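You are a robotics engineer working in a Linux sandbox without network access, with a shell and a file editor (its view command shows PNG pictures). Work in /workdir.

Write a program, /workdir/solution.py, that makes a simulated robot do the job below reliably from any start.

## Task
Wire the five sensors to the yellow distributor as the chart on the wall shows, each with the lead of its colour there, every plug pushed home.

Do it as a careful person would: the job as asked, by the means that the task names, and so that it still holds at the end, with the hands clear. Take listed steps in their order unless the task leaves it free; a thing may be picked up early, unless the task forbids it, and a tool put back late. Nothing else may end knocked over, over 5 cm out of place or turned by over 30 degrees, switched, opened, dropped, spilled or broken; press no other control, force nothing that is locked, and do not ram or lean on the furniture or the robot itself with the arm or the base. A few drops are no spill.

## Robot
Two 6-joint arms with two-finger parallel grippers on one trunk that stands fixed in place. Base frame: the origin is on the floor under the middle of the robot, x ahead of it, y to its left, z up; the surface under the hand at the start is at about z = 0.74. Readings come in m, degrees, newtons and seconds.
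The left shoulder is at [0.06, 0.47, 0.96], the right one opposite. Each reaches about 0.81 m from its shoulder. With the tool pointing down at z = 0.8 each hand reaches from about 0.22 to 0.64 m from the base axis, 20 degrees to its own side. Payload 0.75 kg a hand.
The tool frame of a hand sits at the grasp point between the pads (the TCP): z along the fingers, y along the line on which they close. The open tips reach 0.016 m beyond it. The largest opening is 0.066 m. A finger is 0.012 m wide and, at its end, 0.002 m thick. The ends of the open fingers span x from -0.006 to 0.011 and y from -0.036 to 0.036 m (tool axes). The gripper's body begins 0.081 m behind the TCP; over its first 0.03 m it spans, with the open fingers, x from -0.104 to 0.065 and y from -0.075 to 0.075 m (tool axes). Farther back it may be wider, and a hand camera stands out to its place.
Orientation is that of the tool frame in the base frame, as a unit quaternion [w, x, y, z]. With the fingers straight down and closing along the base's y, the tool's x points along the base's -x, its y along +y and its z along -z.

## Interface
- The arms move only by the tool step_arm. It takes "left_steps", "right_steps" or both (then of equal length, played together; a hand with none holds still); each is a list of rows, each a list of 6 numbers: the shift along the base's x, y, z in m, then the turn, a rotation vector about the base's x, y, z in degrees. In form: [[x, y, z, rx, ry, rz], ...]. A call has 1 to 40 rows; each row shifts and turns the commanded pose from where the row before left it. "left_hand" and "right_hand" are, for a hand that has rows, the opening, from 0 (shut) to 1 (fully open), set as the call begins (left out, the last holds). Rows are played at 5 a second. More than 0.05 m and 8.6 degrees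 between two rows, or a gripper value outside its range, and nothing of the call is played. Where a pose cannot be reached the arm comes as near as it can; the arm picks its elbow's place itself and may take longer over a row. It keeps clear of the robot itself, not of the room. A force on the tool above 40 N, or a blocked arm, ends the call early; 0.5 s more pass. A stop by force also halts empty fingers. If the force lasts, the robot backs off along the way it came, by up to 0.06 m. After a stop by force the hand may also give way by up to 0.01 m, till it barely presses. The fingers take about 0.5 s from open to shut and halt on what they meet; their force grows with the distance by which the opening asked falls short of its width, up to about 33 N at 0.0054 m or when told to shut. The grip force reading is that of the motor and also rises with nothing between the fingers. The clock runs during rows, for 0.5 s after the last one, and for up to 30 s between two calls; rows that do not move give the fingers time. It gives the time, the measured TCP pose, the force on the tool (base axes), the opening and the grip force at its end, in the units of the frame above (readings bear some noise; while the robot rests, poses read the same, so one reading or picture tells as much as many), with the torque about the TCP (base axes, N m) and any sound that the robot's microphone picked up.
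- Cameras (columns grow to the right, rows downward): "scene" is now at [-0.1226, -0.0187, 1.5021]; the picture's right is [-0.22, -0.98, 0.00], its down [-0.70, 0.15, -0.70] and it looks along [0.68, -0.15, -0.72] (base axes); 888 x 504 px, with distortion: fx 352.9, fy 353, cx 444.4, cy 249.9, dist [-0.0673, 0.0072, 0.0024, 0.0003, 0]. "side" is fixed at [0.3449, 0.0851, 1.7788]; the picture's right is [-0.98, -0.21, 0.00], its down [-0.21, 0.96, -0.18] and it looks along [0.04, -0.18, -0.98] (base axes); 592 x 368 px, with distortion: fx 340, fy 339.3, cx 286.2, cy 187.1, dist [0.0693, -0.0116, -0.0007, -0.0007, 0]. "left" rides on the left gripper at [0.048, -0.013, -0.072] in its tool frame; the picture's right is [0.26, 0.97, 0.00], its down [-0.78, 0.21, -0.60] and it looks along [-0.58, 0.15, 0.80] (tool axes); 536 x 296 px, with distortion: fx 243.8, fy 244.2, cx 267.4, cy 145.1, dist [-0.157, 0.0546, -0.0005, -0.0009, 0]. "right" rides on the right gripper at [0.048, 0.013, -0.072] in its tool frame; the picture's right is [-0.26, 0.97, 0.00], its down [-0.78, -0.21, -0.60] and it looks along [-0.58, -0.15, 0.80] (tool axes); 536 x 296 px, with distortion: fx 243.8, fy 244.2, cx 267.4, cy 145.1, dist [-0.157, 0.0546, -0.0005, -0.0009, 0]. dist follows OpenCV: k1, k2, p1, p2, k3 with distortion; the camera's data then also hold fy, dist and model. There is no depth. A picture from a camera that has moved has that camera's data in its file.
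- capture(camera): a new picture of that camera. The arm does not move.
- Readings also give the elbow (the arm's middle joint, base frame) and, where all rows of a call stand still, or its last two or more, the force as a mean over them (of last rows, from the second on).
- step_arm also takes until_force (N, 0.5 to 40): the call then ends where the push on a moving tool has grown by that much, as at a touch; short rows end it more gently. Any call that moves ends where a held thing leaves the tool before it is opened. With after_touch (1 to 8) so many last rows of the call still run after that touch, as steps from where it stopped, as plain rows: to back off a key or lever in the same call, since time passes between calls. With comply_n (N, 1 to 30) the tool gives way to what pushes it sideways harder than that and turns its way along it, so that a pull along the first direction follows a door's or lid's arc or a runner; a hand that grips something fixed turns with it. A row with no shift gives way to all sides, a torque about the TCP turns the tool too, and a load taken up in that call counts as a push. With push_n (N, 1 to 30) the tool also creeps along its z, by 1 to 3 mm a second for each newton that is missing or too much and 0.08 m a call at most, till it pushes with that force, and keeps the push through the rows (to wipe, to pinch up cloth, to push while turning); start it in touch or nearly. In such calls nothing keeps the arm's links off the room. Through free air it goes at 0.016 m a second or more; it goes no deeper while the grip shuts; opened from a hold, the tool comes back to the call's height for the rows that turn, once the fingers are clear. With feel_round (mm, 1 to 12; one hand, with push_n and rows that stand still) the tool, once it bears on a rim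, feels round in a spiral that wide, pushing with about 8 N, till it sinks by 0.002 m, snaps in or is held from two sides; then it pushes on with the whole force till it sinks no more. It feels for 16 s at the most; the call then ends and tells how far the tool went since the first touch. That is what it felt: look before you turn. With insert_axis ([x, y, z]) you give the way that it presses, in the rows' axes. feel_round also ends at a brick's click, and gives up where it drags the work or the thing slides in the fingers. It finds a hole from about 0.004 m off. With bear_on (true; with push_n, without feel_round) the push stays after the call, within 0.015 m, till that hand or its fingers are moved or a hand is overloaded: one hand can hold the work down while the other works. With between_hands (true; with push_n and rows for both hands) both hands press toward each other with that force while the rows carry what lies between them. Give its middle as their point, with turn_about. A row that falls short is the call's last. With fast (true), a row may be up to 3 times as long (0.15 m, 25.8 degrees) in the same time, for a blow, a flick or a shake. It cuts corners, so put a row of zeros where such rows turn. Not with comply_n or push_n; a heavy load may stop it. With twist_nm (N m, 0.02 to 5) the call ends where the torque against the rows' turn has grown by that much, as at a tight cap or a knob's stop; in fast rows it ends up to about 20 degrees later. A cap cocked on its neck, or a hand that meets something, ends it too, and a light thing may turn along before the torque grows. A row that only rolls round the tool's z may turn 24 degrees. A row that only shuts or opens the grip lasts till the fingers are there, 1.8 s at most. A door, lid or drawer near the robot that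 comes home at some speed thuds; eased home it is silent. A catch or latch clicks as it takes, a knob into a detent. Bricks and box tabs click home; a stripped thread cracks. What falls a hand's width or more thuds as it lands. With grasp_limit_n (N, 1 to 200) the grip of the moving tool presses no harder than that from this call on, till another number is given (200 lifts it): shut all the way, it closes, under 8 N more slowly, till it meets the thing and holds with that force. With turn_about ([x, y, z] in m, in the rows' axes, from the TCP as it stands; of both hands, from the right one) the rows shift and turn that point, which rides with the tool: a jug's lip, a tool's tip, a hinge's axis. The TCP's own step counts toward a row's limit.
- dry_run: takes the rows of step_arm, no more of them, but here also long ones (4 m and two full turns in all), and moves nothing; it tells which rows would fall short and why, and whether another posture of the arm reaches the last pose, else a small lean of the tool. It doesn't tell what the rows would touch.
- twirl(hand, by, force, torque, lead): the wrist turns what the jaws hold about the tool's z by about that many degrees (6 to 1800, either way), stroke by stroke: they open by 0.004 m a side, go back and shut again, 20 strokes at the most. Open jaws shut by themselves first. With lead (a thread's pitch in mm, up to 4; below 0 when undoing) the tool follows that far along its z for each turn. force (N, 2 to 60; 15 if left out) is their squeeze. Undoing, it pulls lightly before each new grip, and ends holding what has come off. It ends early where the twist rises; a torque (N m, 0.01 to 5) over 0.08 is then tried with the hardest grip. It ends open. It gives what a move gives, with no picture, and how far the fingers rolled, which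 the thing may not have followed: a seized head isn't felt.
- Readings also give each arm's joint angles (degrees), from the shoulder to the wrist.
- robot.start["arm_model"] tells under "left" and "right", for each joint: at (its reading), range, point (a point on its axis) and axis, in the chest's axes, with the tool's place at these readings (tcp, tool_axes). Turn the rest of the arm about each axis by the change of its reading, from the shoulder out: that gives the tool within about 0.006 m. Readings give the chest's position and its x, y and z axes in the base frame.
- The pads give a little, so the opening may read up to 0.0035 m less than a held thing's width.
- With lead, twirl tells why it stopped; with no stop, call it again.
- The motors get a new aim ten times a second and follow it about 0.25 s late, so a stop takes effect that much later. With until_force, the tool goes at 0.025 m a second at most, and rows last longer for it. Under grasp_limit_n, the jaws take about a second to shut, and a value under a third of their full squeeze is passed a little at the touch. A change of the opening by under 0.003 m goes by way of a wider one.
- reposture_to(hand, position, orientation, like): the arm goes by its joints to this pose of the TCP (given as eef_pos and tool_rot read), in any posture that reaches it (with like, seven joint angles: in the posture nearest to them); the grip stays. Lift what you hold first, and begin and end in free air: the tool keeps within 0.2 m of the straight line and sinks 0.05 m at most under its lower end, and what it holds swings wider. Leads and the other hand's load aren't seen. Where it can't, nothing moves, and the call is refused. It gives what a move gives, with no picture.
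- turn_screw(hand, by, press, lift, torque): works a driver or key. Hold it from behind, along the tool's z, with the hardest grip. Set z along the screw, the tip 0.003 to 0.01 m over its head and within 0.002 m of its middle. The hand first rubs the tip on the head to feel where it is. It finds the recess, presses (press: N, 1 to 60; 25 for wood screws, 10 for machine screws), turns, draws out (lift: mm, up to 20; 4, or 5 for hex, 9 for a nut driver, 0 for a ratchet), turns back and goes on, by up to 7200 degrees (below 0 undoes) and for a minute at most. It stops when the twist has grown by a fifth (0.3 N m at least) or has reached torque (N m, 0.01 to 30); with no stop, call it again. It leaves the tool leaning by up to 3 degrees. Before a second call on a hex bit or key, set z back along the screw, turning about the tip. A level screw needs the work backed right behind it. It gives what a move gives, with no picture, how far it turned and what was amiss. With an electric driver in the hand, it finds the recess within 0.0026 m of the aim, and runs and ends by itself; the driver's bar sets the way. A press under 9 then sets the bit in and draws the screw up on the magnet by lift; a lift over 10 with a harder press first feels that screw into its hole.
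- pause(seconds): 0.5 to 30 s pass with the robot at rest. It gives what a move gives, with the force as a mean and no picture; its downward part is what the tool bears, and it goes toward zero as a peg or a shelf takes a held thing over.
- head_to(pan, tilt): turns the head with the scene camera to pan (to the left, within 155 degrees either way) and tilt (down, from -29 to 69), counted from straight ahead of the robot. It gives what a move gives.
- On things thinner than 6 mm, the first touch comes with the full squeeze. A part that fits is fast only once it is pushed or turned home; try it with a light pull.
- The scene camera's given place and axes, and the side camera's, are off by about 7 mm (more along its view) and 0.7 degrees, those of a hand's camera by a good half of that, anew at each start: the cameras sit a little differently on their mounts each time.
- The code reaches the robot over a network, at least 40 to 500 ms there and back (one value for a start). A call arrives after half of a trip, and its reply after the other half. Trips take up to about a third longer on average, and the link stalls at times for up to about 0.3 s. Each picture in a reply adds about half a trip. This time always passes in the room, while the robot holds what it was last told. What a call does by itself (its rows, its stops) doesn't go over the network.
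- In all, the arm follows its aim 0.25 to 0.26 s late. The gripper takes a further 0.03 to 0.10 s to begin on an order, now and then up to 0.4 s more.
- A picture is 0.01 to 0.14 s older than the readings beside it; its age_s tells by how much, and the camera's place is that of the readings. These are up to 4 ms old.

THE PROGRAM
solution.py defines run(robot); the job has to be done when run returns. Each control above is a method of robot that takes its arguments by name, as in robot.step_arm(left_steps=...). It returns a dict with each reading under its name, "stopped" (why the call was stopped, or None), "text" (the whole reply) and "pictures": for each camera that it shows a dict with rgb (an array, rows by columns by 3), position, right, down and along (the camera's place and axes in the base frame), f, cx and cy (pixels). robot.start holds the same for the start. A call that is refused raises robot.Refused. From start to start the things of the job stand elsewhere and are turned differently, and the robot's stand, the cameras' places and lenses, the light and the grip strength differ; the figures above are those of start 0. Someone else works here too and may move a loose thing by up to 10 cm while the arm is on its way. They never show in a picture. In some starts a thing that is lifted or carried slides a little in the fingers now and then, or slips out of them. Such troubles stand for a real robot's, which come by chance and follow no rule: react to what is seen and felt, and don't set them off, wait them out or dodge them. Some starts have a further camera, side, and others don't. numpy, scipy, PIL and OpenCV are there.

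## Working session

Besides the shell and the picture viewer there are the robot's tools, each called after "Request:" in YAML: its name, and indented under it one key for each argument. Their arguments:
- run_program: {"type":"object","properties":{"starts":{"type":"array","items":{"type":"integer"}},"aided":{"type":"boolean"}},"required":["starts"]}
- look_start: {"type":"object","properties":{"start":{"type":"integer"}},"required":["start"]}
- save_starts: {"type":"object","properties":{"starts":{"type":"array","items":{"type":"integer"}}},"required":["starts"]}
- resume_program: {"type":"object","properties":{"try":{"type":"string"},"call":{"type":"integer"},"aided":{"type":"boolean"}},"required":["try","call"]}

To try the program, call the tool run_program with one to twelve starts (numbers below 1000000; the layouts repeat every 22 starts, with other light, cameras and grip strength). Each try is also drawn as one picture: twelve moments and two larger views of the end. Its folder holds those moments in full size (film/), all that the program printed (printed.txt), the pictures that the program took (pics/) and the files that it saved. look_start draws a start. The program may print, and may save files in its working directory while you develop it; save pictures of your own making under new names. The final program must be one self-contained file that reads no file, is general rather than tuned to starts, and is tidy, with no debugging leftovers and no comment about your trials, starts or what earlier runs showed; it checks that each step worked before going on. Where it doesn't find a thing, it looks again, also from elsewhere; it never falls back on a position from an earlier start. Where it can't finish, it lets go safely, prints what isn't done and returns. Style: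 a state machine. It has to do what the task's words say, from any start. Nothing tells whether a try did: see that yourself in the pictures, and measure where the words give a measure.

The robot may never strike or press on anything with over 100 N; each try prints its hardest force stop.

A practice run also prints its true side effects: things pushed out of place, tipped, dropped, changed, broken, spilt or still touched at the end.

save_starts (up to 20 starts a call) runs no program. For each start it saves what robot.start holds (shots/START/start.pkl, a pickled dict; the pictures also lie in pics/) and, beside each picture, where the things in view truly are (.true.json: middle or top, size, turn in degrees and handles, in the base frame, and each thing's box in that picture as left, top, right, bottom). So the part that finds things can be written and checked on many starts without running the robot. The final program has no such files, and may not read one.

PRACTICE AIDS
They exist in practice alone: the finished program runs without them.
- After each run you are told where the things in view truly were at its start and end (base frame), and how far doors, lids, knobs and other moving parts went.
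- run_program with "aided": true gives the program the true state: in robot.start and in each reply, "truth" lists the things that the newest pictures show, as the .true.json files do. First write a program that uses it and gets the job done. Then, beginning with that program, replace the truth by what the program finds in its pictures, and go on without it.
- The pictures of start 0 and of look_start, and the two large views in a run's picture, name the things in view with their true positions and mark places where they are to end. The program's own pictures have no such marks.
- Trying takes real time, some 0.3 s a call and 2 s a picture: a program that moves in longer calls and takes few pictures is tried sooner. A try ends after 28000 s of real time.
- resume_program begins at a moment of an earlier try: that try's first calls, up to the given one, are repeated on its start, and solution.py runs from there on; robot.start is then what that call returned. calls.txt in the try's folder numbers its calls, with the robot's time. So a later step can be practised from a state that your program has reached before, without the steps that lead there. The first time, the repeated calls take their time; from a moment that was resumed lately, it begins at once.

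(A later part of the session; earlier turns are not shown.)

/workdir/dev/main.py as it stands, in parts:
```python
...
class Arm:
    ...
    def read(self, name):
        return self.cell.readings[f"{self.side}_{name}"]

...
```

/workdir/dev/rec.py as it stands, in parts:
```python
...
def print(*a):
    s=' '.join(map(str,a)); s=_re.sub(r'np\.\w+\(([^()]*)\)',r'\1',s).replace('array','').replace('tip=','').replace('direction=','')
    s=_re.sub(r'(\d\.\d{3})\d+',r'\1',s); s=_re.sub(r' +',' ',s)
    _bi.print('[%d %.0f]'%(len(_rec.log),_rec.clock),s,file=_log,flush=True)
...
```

```bash
cd /workdir; export OMP_NUM_THREADS=1; cat tmp/q11.py; python tmp/q11.py 018 2>&1 | cut -c1-170 | head -130
```

```text
import sys,glob; sys.path.insert(0,'/workdir/tmp'); sys.path.insert(0,'/workdir/dev')
from a2 import *
from rises import kind
rows=[]
for d in sorted(glob.glob(f'/workdir/runs/{sys.argv[1]}_start*')):
    run=d.split('/')[-1]
    log,extra=pickle.load(open(f'/workdir/runs/{run}/log.pkl','rb')); S=extra['states']; c,_=mkcell(extra,1e9)
    for j,st in enumerate(S[:-2]):
        if st[1]!='release': continue
        a=st[0]; 
        if log[a-1][1].get('push_n')!=16: continue
        side='left' if 'left_steps' in log[a-1][1] else 'right'; out=[]; H=[]; P=[]
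        for i in range(a-3,S[j+1][0]):
            n,k,r=log[i]; c.readings=r; tcp,ax=c.arms[side].pose()
            ps=[x for x in r.get('truth') or [] if x['name']==st[2]+' plug' and length(np.array(x['centre'])-c.room.socket(st[3])-0.015*UP)<0.02]
            if not ps: H.append((np.nan,np.nan)); P.append(tcp); continue
            H.append((round((ps[0]['centre'][2]-SOCKETS[st[3],2])*1e3),ps[0].get('tilt',0))); P.append(tcp)
            if i==a-1: F=np.array(r[side+'_contact_force']); A=ax
        fw=unit(A[:,2]*[1,1,0]); sd=np.cross(UP,fw); M=np.array([fw,sd,UP])
        if len(H)<6: continue
        rows.append((run[9:],a,st[3],H[:6],[M@(P[q+1]-P[q])*1e3 for q in range(3)],M@F))
rows.sort(key=lambda r:r[3][5][0])
for r in rows: print(r[0],r[1],r[2],' '.join('%.0f/%.0f'%h for h in r[3][1:]),' feel',r[4][0].round(0),'push',r[4][1].round(0),'open',r[4][2].round(0),'F',r[5].round(0))
10 99 0 13/2 13/4 13/2 13/2 13/2  feel [ 1. -0. -7.] push [ 1. -0. -1.] open [-2. -2. -8.] F [-13.  15.  18.]
10 199 9 13/1 13/1 13/1 13/1 13/1  feel [ 0.  0. -6.] push [-0.  0. -0.] open [ -2.   0. -11.] F [ -2. -12.  19.]
10 376 8 13/1 13/1 13/1 13/1 13/1  feel [-1. -1. -9.] push [-0.  0. -0.] open [-1.  1. -7.] F [ -1. -17.  20.]
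11 99 7 16/1 13/1 13/0 13/0 13/0  feel [ 0.  2. -7.] push [ 1. -0. -3.] open [-1. -1. -7.] F [-11.  15.  19.]
11 398 9 14/0 13/1 13/1 13/1 13/1  feel [  1.  -2. -13.] push [-0.  0. -1.] open [-0. -0.  0.] F [  2. -15.  19.]
11 603 7 13/1 13/2 13/1 13/1 13/1  feel [ 0.  0. -7.] push [ 1.  0. -0.] open [-0. -0.  0.] F [ -9. -20.  20.]
13 163 9 14/0 13/1 13/1 13/1 13/1  feel [-0. -0. -8.] push [-0.  0. -1.] open [-0. -0.  0.] F [ -0. -11.  18.]
13 205 1 14/1 13/1 13/1 13/1 13/1  feel [-0. -0. -6.] push [ 1. -1. -2.] open [-0.  0.  0.] F [-18.  14.  20.]
13 310 6 15/1 13/1 13/1 13/1 13/1  feel [-1.  0. -6.] push [-0.  0. -3.] open [ 0. -0.  1.] F [  1. -22.  17.]
13 443 8 14/1 13/2 13/2 13/2 13/2  feel [-0.  0. -6.] push [-0.  1. -1.] open [-0. -0.  0.] F [ -1. -13.  19.]
13 513 10 13/0 13/2 13/1 13/1 13/1  feel [ 0. -0. -7.] push [ 1. -0. -0.] open [-0. -0. -0.] F [-6.  6. 11.]
14 229 6 15/1 13/2 13/1 13/1 13/1  feel [ 0.  1. -6.] push [ 1.  0. -2.] open [ -1.   1. -10.] F [ -9. -15.  18.]
14 326 4 14/2 13/1 13/0 13/0 13/0  feel [-0.  0. -7.] push [ 1. -1. -1.] open [-1. -1. -8.] F [-12.  14.  19.]
14 380 8 13/0 13/2 13/1 13/1 13/1  feel [-0.  0. -6.] push [ 1.  0. -1.] open [-1.  1. -7.] F [ -9. -11.  18.]
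14 468 5 13/1 13/3 13/2 13/2 13/2  feel [ 1. -1. -6.] push [ 1. -0. -1.] open [-2. -2. -6.] F [-12.  12.  18.]
15 186 9 13/1 13/1 13/1 13/1 13/1  feel [-0. -0. -6.] push [ 0.  0. -0.] open [-2.  0. -8.] F [ -2. -11.  17.]
15 282 2 14/1 13/2 13/1 13/1 13/1  feel [ 0.  0. -7.] push [ 1. -1. -1.] open [ 1.  2. -9.] F [-13.  15.  19.]
16 101 0 13/1 13/2 13/1 13/1 13/1  feel [ 1. -0. -8.] push [ 1. -0. -0.] open [-1. -1. -8.] F [-14.  13.  17.]
16 225 7 13/0 13/1 13/0 13/0 13/0  feel [ 1.  0. -6.] push [ 0. -0. -0.] open [ -3.  -1. -12.] F [-7. 14. 18.]
16 385 1 13/0 13/1 13/0 13/0 13/0  feel [-0.  0. -7.] push [ 0. -0. -0.] open [-1. -1. -6.] F [-13.  19.  20.]
2 215 7 13/0 13/0 13/0 13/0 13/0  feel [ 1.  0. -7.] push [ 0.  0. -0.] open [-1. -0. -0.] F [ -7. -11.  18.]
2 240 0 13/1 13/2 13/1 13/1 13/1  feel [ 0. -0. -7.] push [ 1.  0. -1.] open [ -2.   1. -10.] F [-13. -15.  19.]
2 272 9 13/0 13/2 13/2 13/2 13/2  feel [ 1.  0. -5.] push [ 1.  0. -1.] open [-0. -1.  0.] F [-8. -5. 14.]
2 349 6 15/1 13/1 13/1 13/1 13/1  feel [ 0.  0. -7.] push [ 1.  0. -2.] open [-1. -0.  0.] F [ -8. -14.  20.]
2 411 2 18/2 13/2 13/2 13/2 13/2  feel [-3.  3. -6.] push [ 0. -1. -4.] open [0. 1. 1.] F [-8. 15. 18.]
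2 516 8 13/1 13/2 13/1 13/1 13/1  feel [ 2. -0. -6.] push [ 1.  0. -1.] open [-0.  0.  0.] F [-8. -5. 13.]
2 547 10 13/0 13/3 13/2 13/2 13/2  feel [ 1.  0. -7.] push [ 1.  0. -1.] open [-0. -0.  0.] F [-5. -4. 11.]
2 579 5 13/1 13/3 13/2 13/2 13/2  feel [ 2. -0. -7.] push [ 2. -0. -1.] open [-0.  0.  0.] F [-11.   9.  18.]
4 320 6 14/3 13/2 13/2 13/2 13/2  feel [-1. -0. -8.] push [ 0.  1. -1.] open [-1. -1. -0.] F [-11. -14.  19.]
4 377 2 14/2 13/1 13/1 13/1 13/1  feel [-1.  0. -7.] push [ 0. -1. -2.] open [-0.  1. -0.] F [-8. 19. 19.]
4 430 4 13/0 13/1 13/1 13/1 13/1  feel [ 0.  0. -7.] push [ 0. -0. -1.] open [0. 1. 0.] F [-10.  11.  18.]
4 584 5 13/3 13/1 13/1 13/1 13/1  feel [-0. -0. -6.] push [ 1. -0. -1.] open [-0. -0.  0.] F [-11.  12.  19.]
5 101 7 14/3 13/3 13/2 13/2 13/2  feel [-1.  3. -9.] push [ 0. -1. -1.] open [-1.  0. -8.] F [-11.  18.  21.]
5 136 0 13/2 13/3 13/2 13/2 13/2  feel [ 0. -0. -7.] push [ 1. -0. -1.] open [-0. -1. -4.] F [-19.  12.  19.]
5 164 9 14/3 13/1 13/1 13/1 13/1  feel [-0.  0. -8.] push [ 1.  0. -1.] open [-2.  1. -7.] F [-10.  -7.  18.]
5 195 1 13/1 13/4 13/3 13/2 13/2  feel [ 1. -0. -8.] push [ 1. -1. -0.] open [ 1. -2. -4.] F [-14.   9.  18.]
5 376 6 13/2 13/2 13/2 13/2 13/2  feel [ 0.  0. -6.] push [ 0.  1. -1.] open [-0.  2. -7.] F [-10. -13.  19.]
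5 415 2 14/2 13/0 13/0 13/0 13/0  feel [ 0.  2. -9.] push [-0. -1. -1.] open [-1. -2. -8.] F [-13.  18.  20.]
5 447 8 13/0 13/2 13/1 13/2 13/2  feel [-1.  0. -9.] push [ 1. -0. -1.] open [-1. -1. -9.] F [-19.  18.  20.]
5 483 4 13/2 13/0 13/1 13/1 13/1  feel [-0. -0. -6.] push [ 1. -0. -1.] open [ 0. -1. -2.] F [-15.  11.  19.]
5 549 10 13/1 13/2 13/1 13/1 13/1  feel [ 1.  0. -6.] push [ 2.  0. -1.] open [-3.  2. -5.] F [-6. -4. 12.]
5 598 5 13/2 13/0 13/0 13/0 13/0  feel [ 1. -0. -7.] push [ 1. -0. -1.] open [ 0. -3. -1.] F [-16.   9.  19.]
6 99 7 15/2 13/5 14/3 13/2 13/2  feel [ 1.  0. -6.] push [ 2. -1. -2.] open [-1. -0. -8.] F [-16.  15.  18.]
6 138 0 13/0 13/3 13/2 13/2 13/2  feel [ 1.  0. -7.] push [ 1.  0. -0.] open [-0.  0.  0.] F [-12. -10.  20.]
6 220 6 14/1 13/0 13/0 13/0 13/0  feel [-0.  0. -9.] push [-0.  0. -1.] open [-1.  1. -7.] F [ -9. -19.  19.]
6 252 2 14/1 13/1 13/1 13/1 13/1  feel [ 0. -1. -7.] push [-0. -1. -2.] open [-0.  0.  1.] F [-11.  16.  20.]
6 511 10 13/0 13/1 13/1 13/1 13/1  feel [-0. -0. -5.] push [ 0. -0. -1.] open [-1.  1. -5.] F [-6.  4. 11.]
6 556 5 14/1 13/3 13/2 13/2 13/2  feel [-0.  0. -7.] push [ 2. -0. -2.] open [-0.  0. -0.] F [-14.   8.  17.]
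8 207 9 15/1 13/1 13/1 13/2 13/2  feel [-0. -0. -7.] push [ 1.  0. -2.] open [-2.  0. -8.] F [-12. -10.  19.]
8 243 1 13/2 13/4 14/3 13/2 13/2  feel [-3.  1. -9.] push [ 3. -1. -1.] open [-1. -1. -8.] F [-16.   9.  18.]
8 271 6 13/3 13/1 13/1 13/1 13/1  feel [  2.   1. -10.] push [ 2.  0. -1.] open [-1.  1. -7.] F [-16. -17.  19.]
8 547 10 14/1 13/3 13/2 13/2 13/2  feel [ 1.  0. -7.] push [ 2. -0. -2.] open [-3.  1. -9.] F [-11.  -6.  17.]
9 108 7 13/1 13/1 13/0 13/0 13/0  feel [-1.  0. -9.] push [ 1. -1. -1.] open [-0. -0. -6.] F [-17.  16.  20.]
9 304 6 13/0 13/1 13/1 13/2 13/2  feel [-1. -1. -9.] push [ 1.  0. -0.] open [-1. -0. -0.] F [-17. -18.  19.]
9 342 2 13/1 13/1 13/1 13/2 13/2  feel [-0.  0. -9.] push [ 0. -1. -0.] open [-1.  1. -0.] F [-16.  13.  19.]
9 373 8 17/2 13/1 13/1 13/1 13/1  feel [-3.  1. -6.] push [ 2. -1. -5.] open [-0.  0.  0.] F [-19.  16.  18.]
9 464 10 13/0 13/3 13/2 13/2 13/2  feel [ 0. -0. -6.] push [ 1.  0. -0.] open [-0.  1. -0.] F [-11.  -7.  15.]
10 171 7 14/5 14/9 14/4 14/4 14/4  feel [ 2.  0. -7.] push [ 2.  1. -1.] open [ -4.   0. -11.] F [-12.  -9.  18.]
10 255 1 15/3 14/12 14/4 14/1 14/1  feel [ 1.  1. -6.] push [ 4. -0. -2.] open [-1.  1. -1.] F [-15.  10.  18.]
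10 285 6 14/4 14/8 14/5 14/2 14/2  feel [ 0.  0. -8.] push [ 2.  1. -1.] open [-0. -0.  0.] F [-15. -10.  18.]
10 342 4 13/3 14/9 14/4 14/3 14/3  feel [ 1.  0. -8.] push [ 3.  0. -0.] open [-0. -1. -7.] F [-19.  10.  18.]
10 453 5 15/1 13/4 14/3 14/3 14/3  feel [ 0. -0. -6.] push [ 2. -0. -2.] open [-0.  0.  0.] F [-13.  11.  18.]
11 137 0 13/3 14/9 14/4 14/4 14/4  feel [  1.   1. -10.] push [ 2. -0. -1.] open [ 1. -1. -6.] F [-18.   9.  18.]
11 543 9 13/2 14/7 14/4 14/4 14/4  feel [ 2.  0. -6.] push [ 3.  0. -1.] open [-0.  0.  0.] F [-11.   6.  14.]
11 641 0 15/4 14/11 14/6 14/6 14/4  feel [ 2. -0. -6.] push [ 3.  0. -2.] open [ 1. -3. -1.] F [-17.   9.  19.]
11 671 6 14/4 14/8 14/4 14/1 14/1  feel [ 1. -1. -8.] push [ 2.  0. -1.] open [-1.  0. -0.] F [-17. -14.  17.]
13 96 7 14/3 14/8 14/4 14/4 14/4  feel [ 1.  0. -9.] push [ 3.  0. -1.] open [ -2.  -0. -10.] F [-15. -10.  18.]
13 133 0 17/1 14/7 14/4 14/3 14/3  feel [-0.  3. -5.] push [ 3. -0. -5.] open [-2. -0. -9.] F [-12.  10.  15.]
13 242 2 14/3 13/4 14/3 14/2 14/2  feel [-1.  1. -8.] push [ 0. -1. -1.] open [-0.  0.  0.] F [-13.  13.  18.]
13 546 5 13/3 14/8 14/4 14/4 14/4  feel [ 2. -0. -7.] push [ 2. -0. -1.] open [-0.  0.  1.] F [-13.   8.  18.]
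14 133 0 13/2 14/7 14/4 14/4 14/4  feel [ 1. -0. -8.] push [ 2.  0. -1.] open [ 0.  1. -6.] F [-16. -11.  18.]
14 170 9 13/2 14/7 14/4 14/4 14/4  feel [ 0.  0. -6.] push [ 2.  0. -1.] open [-3. -0. -7.] F [-9. -6. 15.]
14 201 1 14/4 14/6 14/2 14/6 14/4  feel [ 2.  0. -7.] push [ 1. -1. -1.] open [-1. -1. -7.] F [-15.  14.  18.]
14 266 2 14/4 14/5 14/4 14/4 14/4  feel [ 2.  2. -8.] push [ 0. -1. -1.] open [ -1.  -2. -11.] F [-9. 16. 20.]
14 441 10 14/4 14/7 14/3 14/3 14/3  feel [ 2.  0. -7.] push [ 1.  0. -1.] open [-2.  2. -4.] F [-7. -6. 10.]
15 159 0 13/1 13/5 14/3 14/3 14/3  feel [ 1.  0. -7.] push [ 2. -1. -0.] open [ -1.   1. -10.] F [-17.  10.  19.]
15 248 1 14/2 14/6 14/4 14/2 14/2  feel [-0.  2. -8.] push [ 2. -0. -1.] open [-0. -0. -7.] F [-16.  12.  20.]
15 414 6 15/2 14/5 14/4 14/4 14/4  feel [ 1. -0. -7.] push [ 4.  1. -2.] open [0. 0. 0.] F [-10.  -8.  20.]
16 259 1 14/3 14/10 14/4 14/4 14/4  feel [ 2.  0. -9.] push [ 3. -0. -1.] open [-0.  0.  0.] F [-19.   9.  19.]
16 335 1 15/1 14/10 14/3 14/5 14/4  feel [-1.  1. -8.] push [ 4. -1. -2.] open [0. 0. 0.] F [-17.   7.  17.]
16 421 9 14/8 14/11 14/4 14/2 14/2  feel [ 4.  0. -7.] push [ 2. -0. -0.] open [-1.  0. -8.] F [-17.  14.  18.]
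16 453 6 14/5 14/10 14/4 14/2 14/2  feel [ 2.  1. -9.] push [ 3.  1. -1.] open [-1. -1. -0.] F [-20.  -9.  18.]
16 590 6 13/1 13/4 14/3 14/3 14/3  feel [ 1.  0. -6.] push [ 1. -0. -0.] open [-3. -1. -6.] F [-11.   7.  15.]
2 104 7 13/1 14/8 14/4 14/3 14/3  feel [  1.   0. -10.] push [ 4. -0. -0.] open [-0. -0.  0.] F [-19.  11.  19.]
2 320 1 15/2 14/6 14/3 14/3 14/3  feel [ 1.  0. -5.] push [ 2. -0. -2.] open [0. 0. 0.] F [-13.  10.  18.]
4 113 7 14/1 14/5 14/4 14/4 14/4  feel [ 0.  0. -7.] push [ 2.  0. -1.] open [-1. -0. -1.] F [-8. -9. 17.]
4 224 0 14/1 13/3 14/3 14/2 14/2  feel [ 0.  1. -9.] push [ 2.  0. -1.] open [-0. -0.  0.] F [-15. -15.  19.]
4 254 9 13/1 13/4 14/3 14/3 14/3  feel [ 1.  0. -7.] push [ 1.  0. -1.] open [-0. -0.  0.] F [-8. -4. 12.]
4 290 1 14/2 13/3 14/3 14/2 14/2  feel [ 0. -0. -8.] push [ 1. -0. -2.] open [0. 1. 0.] F [-13.  10.  19.]
4 488 8 13/4 14/7 14/5 14/5 14/5  feel [ 2. -0. -7.] push [ 2.  0. -1.] open [-1.  0. -0.] F [-10.  -8.  17.]
4 556 10 13/3 14/8 14/4 14/4 14/4  feel [ 2. -1. -7.] push [ 3.  0. -1.] open [0. 0. 0.] F [-8.  6. 14.]
5 234 6 17/7 14/8 14/4 14/4 14/4  feel [-5. -2. -6.] push [ 0. -0. -4.] open [-1. -5. -8.] F [-1.  3. 17.]
6 165 9 14/3 13/6 14/4 14/4 14/4  feel [-0.  0. -9.] push [ 1.  0. -1.] open [-0.  0.  0.] F [-8. -6. 12.]
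6 191 1 14/1 14/6 14/4 14/4 14/4  feel [ 0.  0. -8.] push [ 2. -0. -2.] open [-0.  0.  0.] F [-16.  11.  19.]
6 295 4 15/4 14/10 14/3 14/3 14/3  feel [ 1.  0. -6.] push [ 3. -0. -2.] open [0. 0. 1.] F [-11.  10.  18.]
6 395 4 14/4 14/7 14/4 14/4 14/4  feel [ 1.  0. -7.] push [ 1. -1. -1.] open [0. 0. 1.] F [-11.  11.  17.]
6 448 8 14/4 14/6 14/4 14/4 14/4  feel [ 1.  1. -6.] push [ 1.  0. -1.] open [-0. -0.  0.] F [-8. -9. 17.]
8 107 7 13/0 13/4 13/3 14/1 14/1  feel [ 0.  0. -9.] push [ 2. -0. -1.] open [ -2.  -1. -10.] F [-13.  13.  18.]
8 175 0 14/1 14/10 14/6 14/5 14/4  feel [-1.  0. -7.] push [ 5.  0. -1.] open [-1. -0. -9.] F [-15.  -8.  18.]
8 384 2 15/4 14/6 14/3 14/3 14/3  feel [-3.  1. -7.] push [ 4. -0. -3.] open [ -2.   0. -10.] F [-13.  12.  18.]
8 430 8 14/5 14/11 14/2 14/3 14/3  feel [ 0.  1. -8.] push [ 3. -1. -1.] open [ -1.  -0. -10.] F [-15.  12.  18.]
8 481 4 14/5 14/8 14/5 14/2 14/2  feel [ 0.  1. -7.] push [ 1. -1. -1.] open [-1. -1. -8.] F [-16.  14.  18.]
8 584 5 14/4 14/10 14/3 14/2 14/2  feel [ 1.  1. -7.] push [ 3. -1. -1.] open [ -4.   0. -15.] F [-15.  10.  19.]
9 206 0 13/1 14/6 14/3 14/3 14/3  feel [ 1.  0. -7.] push [ 4. -0. -0.] open [-0. -0. -8.] F [-22.   3.  19.]
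9 274 1 13/0 13/4 14/3 14/3 14/3  feel [-0.  0. -8.] push [ 2. -0. -1.] open [-1.  1.  0.] F [-18.   8.  19.]
9 498 5 14/2 14/6 14/4 14/2 14/2  feel [-0.  1. -8.] push [ 2. -0. -1.] open [0. 1. 0.] F [-16.  11.  19.]
10 406 10 15/1 14/11 15/4 15/2 15/2  feel [ 3.  1. -8.] push [ 4. -0. -2.] open [-1. -0. -8.] F [-15.   9.  17.]
11 200 1 14/6 14/12 15/4 15/4 15/3  feel [ 1.  1. -6.] push [ 4. -0. -1.] open [0. 0. 0.] F [-18.   9.  18.]
11 574 1 15/7 14/16 15/6 15/4 15/4  feel [ 2. -0. -7.] push [ 3. -0. -2.] open [-1.  0.  0.] F [-16.  -0.  16.]
14 99 7 14/6 14/13 15/3 15/3 15/3  feel [  3.   0. -13.] push [ 3. -0. -1.] open [-0.  0.  0.] F [-22.   8.  19.]
15 99 7 14/11 14/15 15/3 15/3 15/3  feel [ 5.  0. -7.] push [ 2. -0. -1.] open [-0. -0.  1.] F [-17.   8.  19.]
9 252 9 15/1 15/7 15/6 15/6 15/6  feel [ 1.  0. -4.] push [ 3. -0. -1.] open [-0.  0. -0.] F [-10. -10.  18.]
```

```bash
cd /workdir; export OMP_NUM_THREADS=1; python - <<'E'
import glob,re,numpy as np
rows=[]
for f in sorted(glob.glob('runs/018_start*/log.txt')):
    L=open(f).read().split('\n')
    for i,l in enumerate(L):
        if '] hover' in l or '] reseated' in l:
            n=[float(x) for x in re.findall(r'-?\d+\.?\d*(?:e-?\d+)?',l.split('] ',1)[1])]
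            ang=np.degrees(np.arcsin(n[3]))
            if ang<37 or n[6]<1.3:
                nxt=[x.split('] ',1)[1][:40] for x in L[i+1:i+16] if '==' in x or 'Setback' in x or 'LOOSE' in x][:3]
                print(f[9:16],l.split(']')[0],l.split('] ')[1].split()[0],'ang %.0f'%ang,'tip',n[:3],'score',n[6],nxt)
E
cat tmp/ed.py; sed -n 1,40p src/1_geometry.py
```

```text
start10 [147 289 reseated ang 46 tip [30.438, -3.344, 37.913] score 1.047 ['== find blue 7 ', '== plan blue 7 ', '== take blue 7 ']
start10 [221 442 reseated ang 17 tip [3.94, 0.653, 11.009] score 0.732 ['== find grey 1 ', '== plan grey 1 ', '== take grey 1 ']
start10 [242 480 reseated ang 45 tip [18.972, -0.486, 28.813] score 1.103 ['== carry grey 1 ', '== insert grey 1 ', '== release grey 1 ']
start10 [366 765 reseated ang 46 tip [20.688, -1.087, 27.922] score 1.1 ['== carry orange 8 ', '== insert orange 8 ', '== release orange 8 ']
start11 [124 239 reseated ang 48 tip [20.609, -0.022, 29.319] score 1.218 ['== carry blue 0 ', '== insert blue 0 ', '== release blue 0 ']
start11 [183 368 reseated ang 42 tip [24.107, 0.005, 31.572] score 0.852 ['== carry grey 1 ', '== insert grey 1 ', '== release grey 1 ']
start11 [225 459 reseated ang 47 tip [31.82, -1.409, 39.752] score 1.138 ['== find grey 9 ', '== plan grey 9 ', '== take grey 9 ']
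start11 [268 540 reseated ang 49 tip [32.756, 1.402, 39.315] score 1.254 ['== find grey 9 ', '== plan grey 9 ', '== find grey 9 ']
start11 [432 860 hover ang 14 tip [12.985, 0.379, 39.345] score 1.343 ['== reseat grey 1 ', '== carry grey 1 ', '== insert grey 1 ']
start11 [440 876 reseated ang 20 tip [15.652, 0.026, 31.341] score 1.233 ['== carry grey 1 ', '== insert grey 1 ', '== reseat grey 1 ']
start11 [442 883 hover ang 23 tip [16.28, -0.399, 31.004] score 1.151 ['== reseat grey 1 ', '== find grey 1 ', '== plan grey 1 ']
start11 [457 924 hover ang 21 tip [18.866, 0.442, 7.643] score 1.137 ['== reseat grey 1 ', '== find grey 1 ', '== plan grey 1 ']
start11 [466 943 reseated ang 4 tip [-6.409, -0.167, 12.563] score 1.144 ['== find grey 1 ', '== plan grey 1 ', '== take grey 1 ']
start11 [482 970 hover ang 27 tip [16.578, 0.073, 30.121] score 1.324 ['== reseat grey 1 ', '== find grey 1 ', '== plan grey 1 ']
start11 [495 1007 hover ang 20 tip [15.338, 0.691, 26.885] score 1.218 ['== reseat grey 1 ', '== find grey 1 ', '== plan grey 1 ']
start11 [503 1024 reseated ang 15 tip [7.032, 1.75, 18.466] score 1.3 ['== find grey 1 ', '== plan grey 1 ', '== take grey 1 ']
start11 [560 1144 hover ang 26 tip [16.657, 0.019, 31.392] score 1.178 ['== release grey 1 ', ' LOOSE [(1, 15, 4)]', '== choose grey 1 wall 1612 cpu 50']
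start13 [359 767 reseated ang 48 tip [27.666, -0.273, 34.075] score 1.156 ['== carry orange 4 ', '== insert orange 4 ', '== release orange 4 ']
start13 [488 1056 reseated ang -0 tip [-0.562, 1.607, 21.384] score 1.021 ['== find black 10 ', '== plan black 10 ', '== take black 10 ']
start14 [158 309 reseated ang 46 tip [20.877, -1.533, 28.962] score 1.285 ['== carry grey 9 ', '== insert grey 9 ', '== release grey 9 ']
start14 [313 649 reseated ang 47 tip [21.771, -0.759, 29.708] score 1.293 ['== carry orange 4 ', '== insert orange 4 ', '== release orange 4 ']
start14 [370 770 reseated ang 50 tip [24.924, -0.147, 30.562] score 1.144 ['== carry orange 8 ', '== insert orange 8 ', '== release orange 8 ']
start15 [123 234 reseated ang 48 tip [31.162, 0.574, 38.397] score 1.198 ['== find blue 0 ', '== plan blue 0 ', '== take blue 0 ']
start15 [145 267 reseated ang 48 tip [23.028, 1.322, 30.385] score 1.099 ['== carry blue 0 ', '== insert blue 0 ', '== release blue 0 ']
start15 [213 407 reseated ang 48 tip [30.249, 1.198, 37.532] score 0.973 ['== find grey 1 ', '== plan grey 1 ', '== take grey 1 ']
start15 [234 444 reseated ang 48 tip [21.085, 0.145, 27.668] score 1.191 ['== carry grey 1 ', '== insert grey 1 ', '== release grey 1 ']
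start15 [347 665 reseated ang 46 tip [32.315, -0.979, 39.254] score 1.192 ['== find yellow 6 ', '== plan yellow 6 ', '== take yellow 6 ']
start16 [93 171 hover ang 49 tip [21.16, 0.727, 30.52] score 1.27 ['== release blue 0 ', '== find blue 7 ', '== plan blue 7 ']
start16 [195 356 reseated ang 48 tip [29.983, 1.159, 37.095] score 1.002 ['== find blue 7 ', '== plan blue 7 ', '== take blue 7 ']
start16 [216 393 reseated ang 52 tip [26.831, 1.817, 30.921] score 0.975 ['== carry blue 7 ', '== insert blue 7 ', '== release blue 7 ']
start16 [312 618 hover ang 19 tip [8.789, -0.658, 38.373] score 1.402 ['== reseat grey 1 ', '== carry grey 1 ', '== insert grey 1 ']
start16 [321 637 reseated ang 46 tip [20.877, -1.24, 29.101] score 1.235 ['== carry grey 1 ', '== insert grey 1 ', '== release grey 1 ']
start16 [410 831 reseated ang 44 tip [20.825, 0.117, 29.004] score 0.998 ['== carry grey 9 ', '== insert grey 9 ', '== release grey 9 ']
start16 [476 978 reseated ang 24 tip [16.358, 1.266, 29.195] score 1.385 ['== carry yellow 2 ', '== insert yellow 2 ', '== reseat yellow 2 ']
start16 [478 984 hover ang 25 tip [17.35, 0.933, 30.683] score 1.197 ['== reseat yellow 2 ', '== find yellow 2 ']
start16 [493 1025 hover ang 32 tip [18.99, 0.964, 26.636] score 1.286 ['== reseat yellow 2 ', '== find yellow 2 ', '== find yellow 2 ']
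start16 [514 1061 reseated ang 19 tip [13.141, 0.978, 24.793] score 1.101 ['== find yellow 2 ', '== find yellow 2 ', '== plan yellow 2 ']
start16 [538 1104 reseated ang 4 tip [4.621, 1.681, 32.948] score 1.11 ['== find yellow 2 ', '== plan yellow 2 ', '== take yellow 2 ']
start16 [559 1143 reseated ang -10 tip [2.583, 1.014, 13.205] score 1.044 ['== find yellow 2 ', '== plan yellow 2 ', '== take yellow 2 ']
start2/ [294 616 reseated ang 48 tip [26.962, 1.016, 32.979] score 0.79 ['== carry grey 1 ', '== insert grey 1 ']
start2/ [504 1109 reseated ang 43 tip [17.983, 1.599, 27.477] score 1.173 ['== carry orange 8 ', '== insert orange 8 ', '== release orange 8 ']
start4/ [98 175 reseated ang 46 tip [24.362, -0.606, 33.135] score 1.282 ['== carry blue 7 ', '== insert blue 7 ', '== release blue 7 ']
start4/ [137 262 reseated ang 11 tip [1.277, -1.558, 13.278] score 0.863 ['== find blue 0 ', '== plan blue 0 ', '== take blue 0 ']
start4/ [165 328 hover ang 61 tip [27.901, 0.693, 24.821] score 1.276 ['== reseat blue 0 ', '== find blue 0 ', '== plan blue 0 ']
start4/ [277 564 reseated ang 46 tip [18.354, -0.34, 27.741] score 1.13 ['== carry grey 1 ', '== insert grey 1 ', '== release grey 1 ']
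start4/ [453 941 reseated ang 50 tip [27.713, -2.345, 37.299] score 1.016 ['== find orange 8 ', '== plan orange 8 ', '== take orange 8 ']
start4/ [474 977 reseated ang 44 tip [22.765, -1.562, 31.387] score 1.194 ['== carry orange 8 ', '== insert orange 8 ', '== release orange 8 ']
start4/ [542 1117 reseated ang 48 tip [25.18, 0.098, 33.46] score 1.248 ['== carry black 10 ', '== insert black 10 ', '== release black 10 ']
start5/ [220 424 reseated ang 45 tip [20.491, -0.463, 29.753] score 1.186 ['== carry yellow 6 ', '== insert yellow 6 ', '== release yellow 6 ']
start5/ [364 726 hover ang 34 tip [17.353, -0.267, 31.978] score 1.454 ['== release yellow 6 ', '== find yellow 2 ', '== plan yellow 2 ']
start5/ [586 1163 reseated ang 46 tip [15.902, -0.953, 26.626] score 1.294 ['== carry black 5 ', '== insert black 5 ', '== release black 5 ']
start6/ [116 230 hover ang 28 tip [16.971, -0.776, 28.489] score 1.429 ['== release blue 0 ', '== choose blue 0 wall 360 cpu 12', '== find grey 9 ']
start6/ [127 264 hover ang 30 tip [17.33, -0.971, 27.68] score 1.481 ['== release blue 0 ', '== choose blue 0 wall 360 cpu 12', '== find grey 9 ']
start6/ [243 515 reseated ang 36 tip [17.532, 0.451, 26.32] score 1.428 ['== carry yellow 2 ', '== insert yellow 2 ', '== release yellow 2 ']
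start6/ [319 691 reseated ang 49 tip [13.717, 0.717, 21.338] score 1.25 ['== find orange 8 ', '== plan orange 8 ', '== take orange 8 ']
start6/ [416 904 reseated ang -1 tip [-5.577, 0.426, 20.037] score 1.122 ['== find orange 8 ', '== plan orange 8 ', '== take orange 8 ']
start8/ [158 292 reseated ang 40 tip [21.911, -1.841, 33.373] score 1.194 ['== carry blue 0 ', '== insert blue 0 ', '== release blue 0 ']
start8/ [230 448 reseated ang 44 tip [21.791, 0.422, 29.142] score 0.716 ['== carry grey 1 ', '== insert grey 1 ', '== release grey 1 ']
start8/ [531 1061 reseated ang 53 tip [25.613, 1.243, 29.97] score 1.102 ['== carry black 10 ', '== insert black 10 ', '== release black 10 ']
start8/ [572 1153 reseated ang 52 tip [27.281, 0.344, 34.339] score 1.091 ['== carry black 5 ', '== insert black 5 ', '== release black 5 ']
start9/ [194 414 reseated ang 36 tip [19.925, 0.246, 29.955] score 1.384 ['== carry blue 0 ', '== insert blue 0 ', '== release blue 0 ']
start9/ [268 592 hover ang 35 tip [16.209, 1.015, 29.656] score 1.65 ['== release grey 1 ', ' LOOSE [(9, 16, 3)]', '== choose grey 1 wall 752 cpu 27']
def sub(f,a,b):
    f='/workdir/src/'+f; s=open(f).read(); assert s.count(a)==1,(f,a,s.count(a)); open(f,'w').write(s.replace(a,b))
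def between(f,a,z,b):
    f='/workdir/src/'+f; s=open(f).read(); assert s.count(a)==1,(f,a,s.count(a)); i=s.index(a); j=s.index(z,i+1); open(f,'w').write(s[:i]+b+s[j:])
"""Wires the five sensors to the distributor as the chart on the wall shows.

The robot surveys the table, reads the chart and calibrates both arms on the
sockets.  A state machine then takes one plug after the other: find it, lay it
where it can be gripped at a slant, grip it, carry it over, push it home and
check that it holds.  Lengths are in metres and angles in radians.
"""
from collections import Counter
from contextlib import suppress
from copy import deepcopy
from dataclasses import dataclass, field, replace
from itertools import islice, permutations, product

import cv2
import numpy as np
from scipy.spatial.transform import Rotation

SIDES = ("left", "right")
UP = np.array([0.0, 0.0, 1.0])
TABLE_Z = 0.74

# The arm: yaw, shoulder, elbow, roll, pitch and twist joints.
SHOULDER = {"left": np.array([0.06, 0.47, 0.96]), "right": np.array([0.06, -0.47, 0.96])}
UPPER_ARM = np.array([0.0596, 0.0, 0.3])
FOREARM = 0.3
HAND = 0.1998
JOINT_MIN = np.radians([-150, -95, 32, -150, 16, -168])
JOINT_MAX = np.radians([150, 65, 165, 150, 118, 168])
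FULL_OPENING = 0.066

# The panel, from the socket of its middle sensor: six ports, then five sensors, each from left to right.
PORTS = range(6)
SENSORS = range(6, 11)
SOCKETS = np.array([[0.116, 0.08 - 0.032 * i, 0.772] for i in range(6)]
                   + [[0.0, 0.128 - 0.064 * i, z] for i, z in enumerate([0.782, 0.776, 0.770, 0.774, 0.772])])


class Setback(Exception):
    """A step did not work; the state machine recovers and tries again."""
```

```bash
cd /workdir; awk -F'[][ ]' '$2>=396 && $2<=580' runs/018_start11/log.txt | grep -vE "depth|low look|near|width|eased|== plan|seen" | cut -c1-200 | head -90; echo; awk -F'[][ ]' '$2>=450 && $2<=600' runs/018_start16/log.txt | grep -vE "depth|low look|near|width|eased|== plan|seen" | cut -c1-200 | head -70
```

```text
[397 802]  > the right went: [-0.001, -0.001, -0.007] | heard: snap | stopped in row 3 (right): it sank and bears again, or is held from two sides
[398 804] == release grey 9 
[401 810]  truth [([0.266, -0.279, 0.754], -77.0, 57), ([0.369, -0.104, 0.787], -135.0, 1)]
[401 810] == find grey 1 
[404 816] == take grey 1 
[404 816] take right [42. 14.324] False Plug(([ 0.245, -0.286, 0.747]), ([-0.973, -0.23 , 0.002]), score=0.401) carry
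[406 818] Setback: the grey plug lies awkwardly for this grip.
[406 818] == recover grey 1 
[412 830] == calibrate grey 1 
[412 830] [ 0.369 -0.036 -0. 0.009] [7, 7] 14
[412 830] == choose grey 1 wall 1067 cpu 33
[414 831] == find grey 1 
[417 835] == take grey 1 
[417 835] take right [ 42. -14.324] False Plug(([ 0.258, -0.288, 0.746]), ([-0.758, -0.653, -0.015]), score=0.370) carry
[423 844] grip error [-0.587 -1.521 6.114] 17.881 7.561
[429 851] grip error [4.262 0.111 5.28 ] 19.902 -3.337
[430 853] == carry grey 1 
[430 853] carry 20.0 0.737 0.0 [ 21.841 4.52 -28.432 -58.139 -46.004 60.75 ]
[431 860] == insert grey 1 
[432 860] hover [12.985 0.379 39.345] [ 0.243 -0.012 0.97 ] 1.343 20.0
[432 860] == reseat grey 1 
[432 860] reseat at Plug(([ 0.234, -0.153, 0.746]), ([-0.866, 0.5 , 0. ]), score=0.018)
[440 876] reseated [15.652 0.026 31.341] [ 0.348 -0.02 0.937] 1.233 0.019 32.8
[440 876] == carry grey 1 
[440 876] carry 35.0 0.284 0.0 [ 13.776 17.367 -64.981 -48.839 -1.702 -17.504]
[441 883] == insert grey 1 
[442 883] hover [16.28 -0.399 31.004] [ 0.392 -0.007 0.92 ] 1.151 35.0
[453 918]  > the right went: [-0.000, -0.000, -0.002]
[457 924] hover [18.866 0.442 7.643] [0.359 0.004 0.933] 1.137 35.0
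[457 924] == reseat grey 1 
[457 924] reseat at Plug(([ 0.231, -0.225, 0.746]), ([-1., 0., 0.]), score=0.117)
[466 943] reseated [-6.409 -0.167 12.563] [0.068 0.022 0.997] 1.144 -0.003 32.0
[468 947] == find grey 1 
[471 951] == take grey 1 
[471 951] take right [ 42. -14.324] False Plug(([ 0.256, -0.215, 0.744]), ([-0.929, 0.363, -0.073]), score=0.815) carry
[479 962] grip error [ 0.094 3.825 -2.658] 14.981 -16.809
[480 964] == carry grey 1 
[480 964] carry 40.0 0.704 0.0 [ 24.427 10.552 -50.488 -51.295 -21.242 -13.746]
[481 970] == insert grey 1 
[482 970] hover [16.578 0.073 30.121] [0.448 0.002 0.894] 1.324 40.0
[493 1005]  > the right went: [0.001, 0.001, -0.004]
[495 1007] hover [15.338 0.691 26.885] [0.344 0.014 0.939] 1.218 40.0
[495 1007] == reseat grey 1 
[495 1007] reseat at Plug(([ 0.223, -0.103, 0.746]), ([-0.707, 0.707, 0. ]), score=0.105)
[503 1024] reseated [ 7.032 1.75 18.466] [0.258 0.032 0.966] 1.300 0.004 33.3
[505 1028] == find grey 1 
[508 1032] == take grey 1 
[508 1032] take right [25.21 14.324] False Plug(([ 0.246, -0.108, 0.744]), ([-0.223, 0.973, -0.06 ]), score=0.777) reseat
[510 1036] Setback: the grey plug lies awkwardly for this grip.
[510 1036] == recover grey 1 
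[516 1048] == calibrate grey 1 
[516 1048] [ 0.369 -0.036 -0. 0.009] [7, 7] 14
[516 1048] == choose grey 1 wall 1412 cpu 45
[518 1049] == unplug grey 1 
[518 1049] standing right [42. 90.]
[526 1064] standing grip [ 0.451 -0.609 0.872]
[528 1072]  > heard: pop
[528 1072] == carry grey 9 
[528 1072] carry 80.0 0.709 0.0 [ 3.025 -4.796 5.224 11.491 -7.57 -1.31 ]
[528 1072] landing Plug(([ 0.234, -0.15 , 0.746]), ([-0.94 , -0.342, 0. ]), score=1.774)
[531 1084] == insert grey 9 
[532 1084] hover [20.069 -0.649 30.87 ] [0.704 0.009 0.71 ] 1.416 80.0
[542 1106]  > the right went: [0.0, 0.001, -0.005] | heard: snap | stopped in row 3 (right): it sank and bears again, or is held from two sides
[543 1107] == release grey 9 
[546 1114]  truth [([0.266, -0.126, 0.752], -119.0, 65), ([0.369, -0.103, 0.788], -146.0, 4)]
[546 1114] == find grey 1 
[549 1119] == take grey 1 
[549 1119] take right [42. 0.] False Plug(([ 0.256, -0.105, 0.747]), ([-0.593, 0.804, 0.037]), score=0.890) carry
[557 1135] grip error [ 1.015 -0.477 -2.563] 1.386 -19.265
[558 1137] == carry grey 1 
[558 1137] carry 45.0 0.652 0.0 [ 11.298 12.568 -56.666 -71.92 -2.635 -32.499]
[559 1144] == insert grey 1 
[560 1144] hover [16.657 0.019 31.392] [ 0.437 -0.003 0.9 ] 1.178 45.0
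[573 1179]  > the right went: [0.0, 0.000, -0.006] | stopped in row 3 (right): it sank and bears again, or is held from two sides
[574 1181]  > heard: snap
[574 1181] == release grey 1 
[577 1188]  truth [([0.486, 0.009, 0.787], -3.0, 4), ([0.37, -0.103, 0.788], -145.0, 5)]
[577 1188]  LOOSE [(1, 15, 4)]
[577 1188] == choose grey 1 wall 1612 cpu 50
[580 1192] == find blue 7 

[452 928]  > the right went: [0.001, 0.001, -0.007] | heard: snap | stopped in row 3 (right): it sank and bears again, or is held from two sides
[453 930] == release yellow 6 
[456 937]  truth [([0.3, 0.02, 0.751], -148.0, 70), ([0.369, 0.139, 0.796], -52.0, 2)]
[456 937] == find yellow 2 
[459 942] == take yellow 2 
[459 942] take left [5.157 0. ] False Plug(([0.284, 0.006, 0.745]), ([-0.867, -0.494, -0.067]), score=0.872) reseat
[466 957] grip error [ 0.466 -0.972 -4.403] 0.133 -19.982
[467 959] == reseat yellow 2 
[467 959] reseat at Plug(([0.264, 0.267, 0.746]), ([-0.866, 0.5 , 0. ]), score=0.204)
[476 978] reseated [16.358 1.266 29.195] [0.4 0.015 0.916] 1.385 0.018 33.1
[476 978] == carry yellow 2 
[476 978] carry -75.0 0.545 0.279 [ -2.814 5.027 -36.993 -9.698 -28.769 45.885]
[477 984] == insert yellow 2 
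[478 984] hover [17.35 0.933 30.683] [0.42 0.002 0.907] 1.197 -75.0
[489 1020]  > the left went: [-0.006, 0.001, -0.004]
[493 1025] hover [18.99 0.964 26.636] [0.529 0.004 0.848] 1.286 -75.0
[502 1039] == reseat yellow 2 
[502 1039] reseat at Plug(([0.399, 0.323, 0.746]), ([-0.259, 0.966, 0. ]), score=0.306)
[514 1061] reseated [13.141 0.978 24.793] [ 0.331 -0.006 0.944] 1.101 0.012 33.4
[516 1065] == find yellow 2 
[519 1069] == find yellow 2 
[522 1072] == take yellow 2 
[522 1072] take left [ 25.21 -14.324] False Plug(([0.425, 0.256, 0.745]), ([ 0.53 , 0.846, -0.05 ]), score=0.502) reseat
[529 1085] grip error [-2.848 0.11 -2.772] 13.306 -1.411
[530 1087] == reseat yellow 2 
[530 1087] reseat at Plug(([0.298, 0.302, 0.746]), ([-0.707, 0.707, 0. ]), score=0.242)
[538 1104] reseated [ 4.621 1.681 32.948] [0.077 0.032 0.997] 1.110 0.017 30.7
[540 1108] == find yellow 2 
[543 1112] == take yellow 2 
[543 1112] take left [ 5.157 -14.324] False Plug(([0.384, 0.257, 0.746]), ([ 0.43 , 0.902, -0.031]), score=0.615) reseat
[549 1123] grip error [ 2.121 -0.516 -2.421] 15.350 -10.200
[550 1125] == reseat yellow 2 
[550 1125] reseat at Plug(([0.348, 0.291, 0.746]), ([-0.5 , 0.866, 0. ]), score=0.115)
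[559 1143] reseated [ 2.583 1.014 13.205] [-0.181 -0.031 0.983] 1.044 -0.003 30.0
[561 1146] == find yellow 2 
[564 1150] == take yellow 2 
[564 1150] take left [ 5.157 -27.502] False Plug(([0.409, 0.157, 0.76 ]), ([ 0.534, -0.725, 0.436]), score=0.735) reseat
[566 1158] Setback: the yellow plug is not where it was expected.
[566 1158] == recover yellow 2 
[569 1166] == calibrate yellow 2 
[569 1166] [ 0.373 0.005 -0.001 -0.013] [7, 7] 15
[569 1166] == choose yellow 2 wall 1463 cpu 57
[571 1167] == unplug yellow 2 
[571 1167] standing left [ 42. -10.]
[577 1179] standing grip [0.464 0.379 0.234]
[579 1183]  > heard: pop
[579 1183] == carry yellow 6 
[579 1183] carry -14.999 0.816 0.0 [ 1.486 -3.46 2.295 3.815 -3.455 1.268]
[579 1183] landing Plug(([0.527, 0.262, 0.746]), ([0.766, 0.643, 0. ]), score=2.530)
[582 1196] == insert yellow 6 
[583 1196] hover [19.256 0.831 30.084] [ 0.709 -0.015 0.705] 1.466 -14.999
[589 1211]  > the left went: [0.000, 0.0, -0.005] | heard: snap | stopped in row 3 (left): it sank and bears again, or is held from two sides
[590 1213] == release yellow 6 
[593 1219]  truth [([0.443, 0.238, 0.746], 138.0, 90), ([0.37, 0.138, 0.796], -58.0, 3)]
[593 1219] == find yellow 2 
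[596 1222] == take yellow 2 
[596 1222] take left [ 42. -14.324] False Plug(([0.465, 0.25 , 0.745]), ([ 0.697, 0.717, -0.005]), score=0.909) carry
[598 1230] Setback: the yellow plug lies awkwardly for this grip.
```

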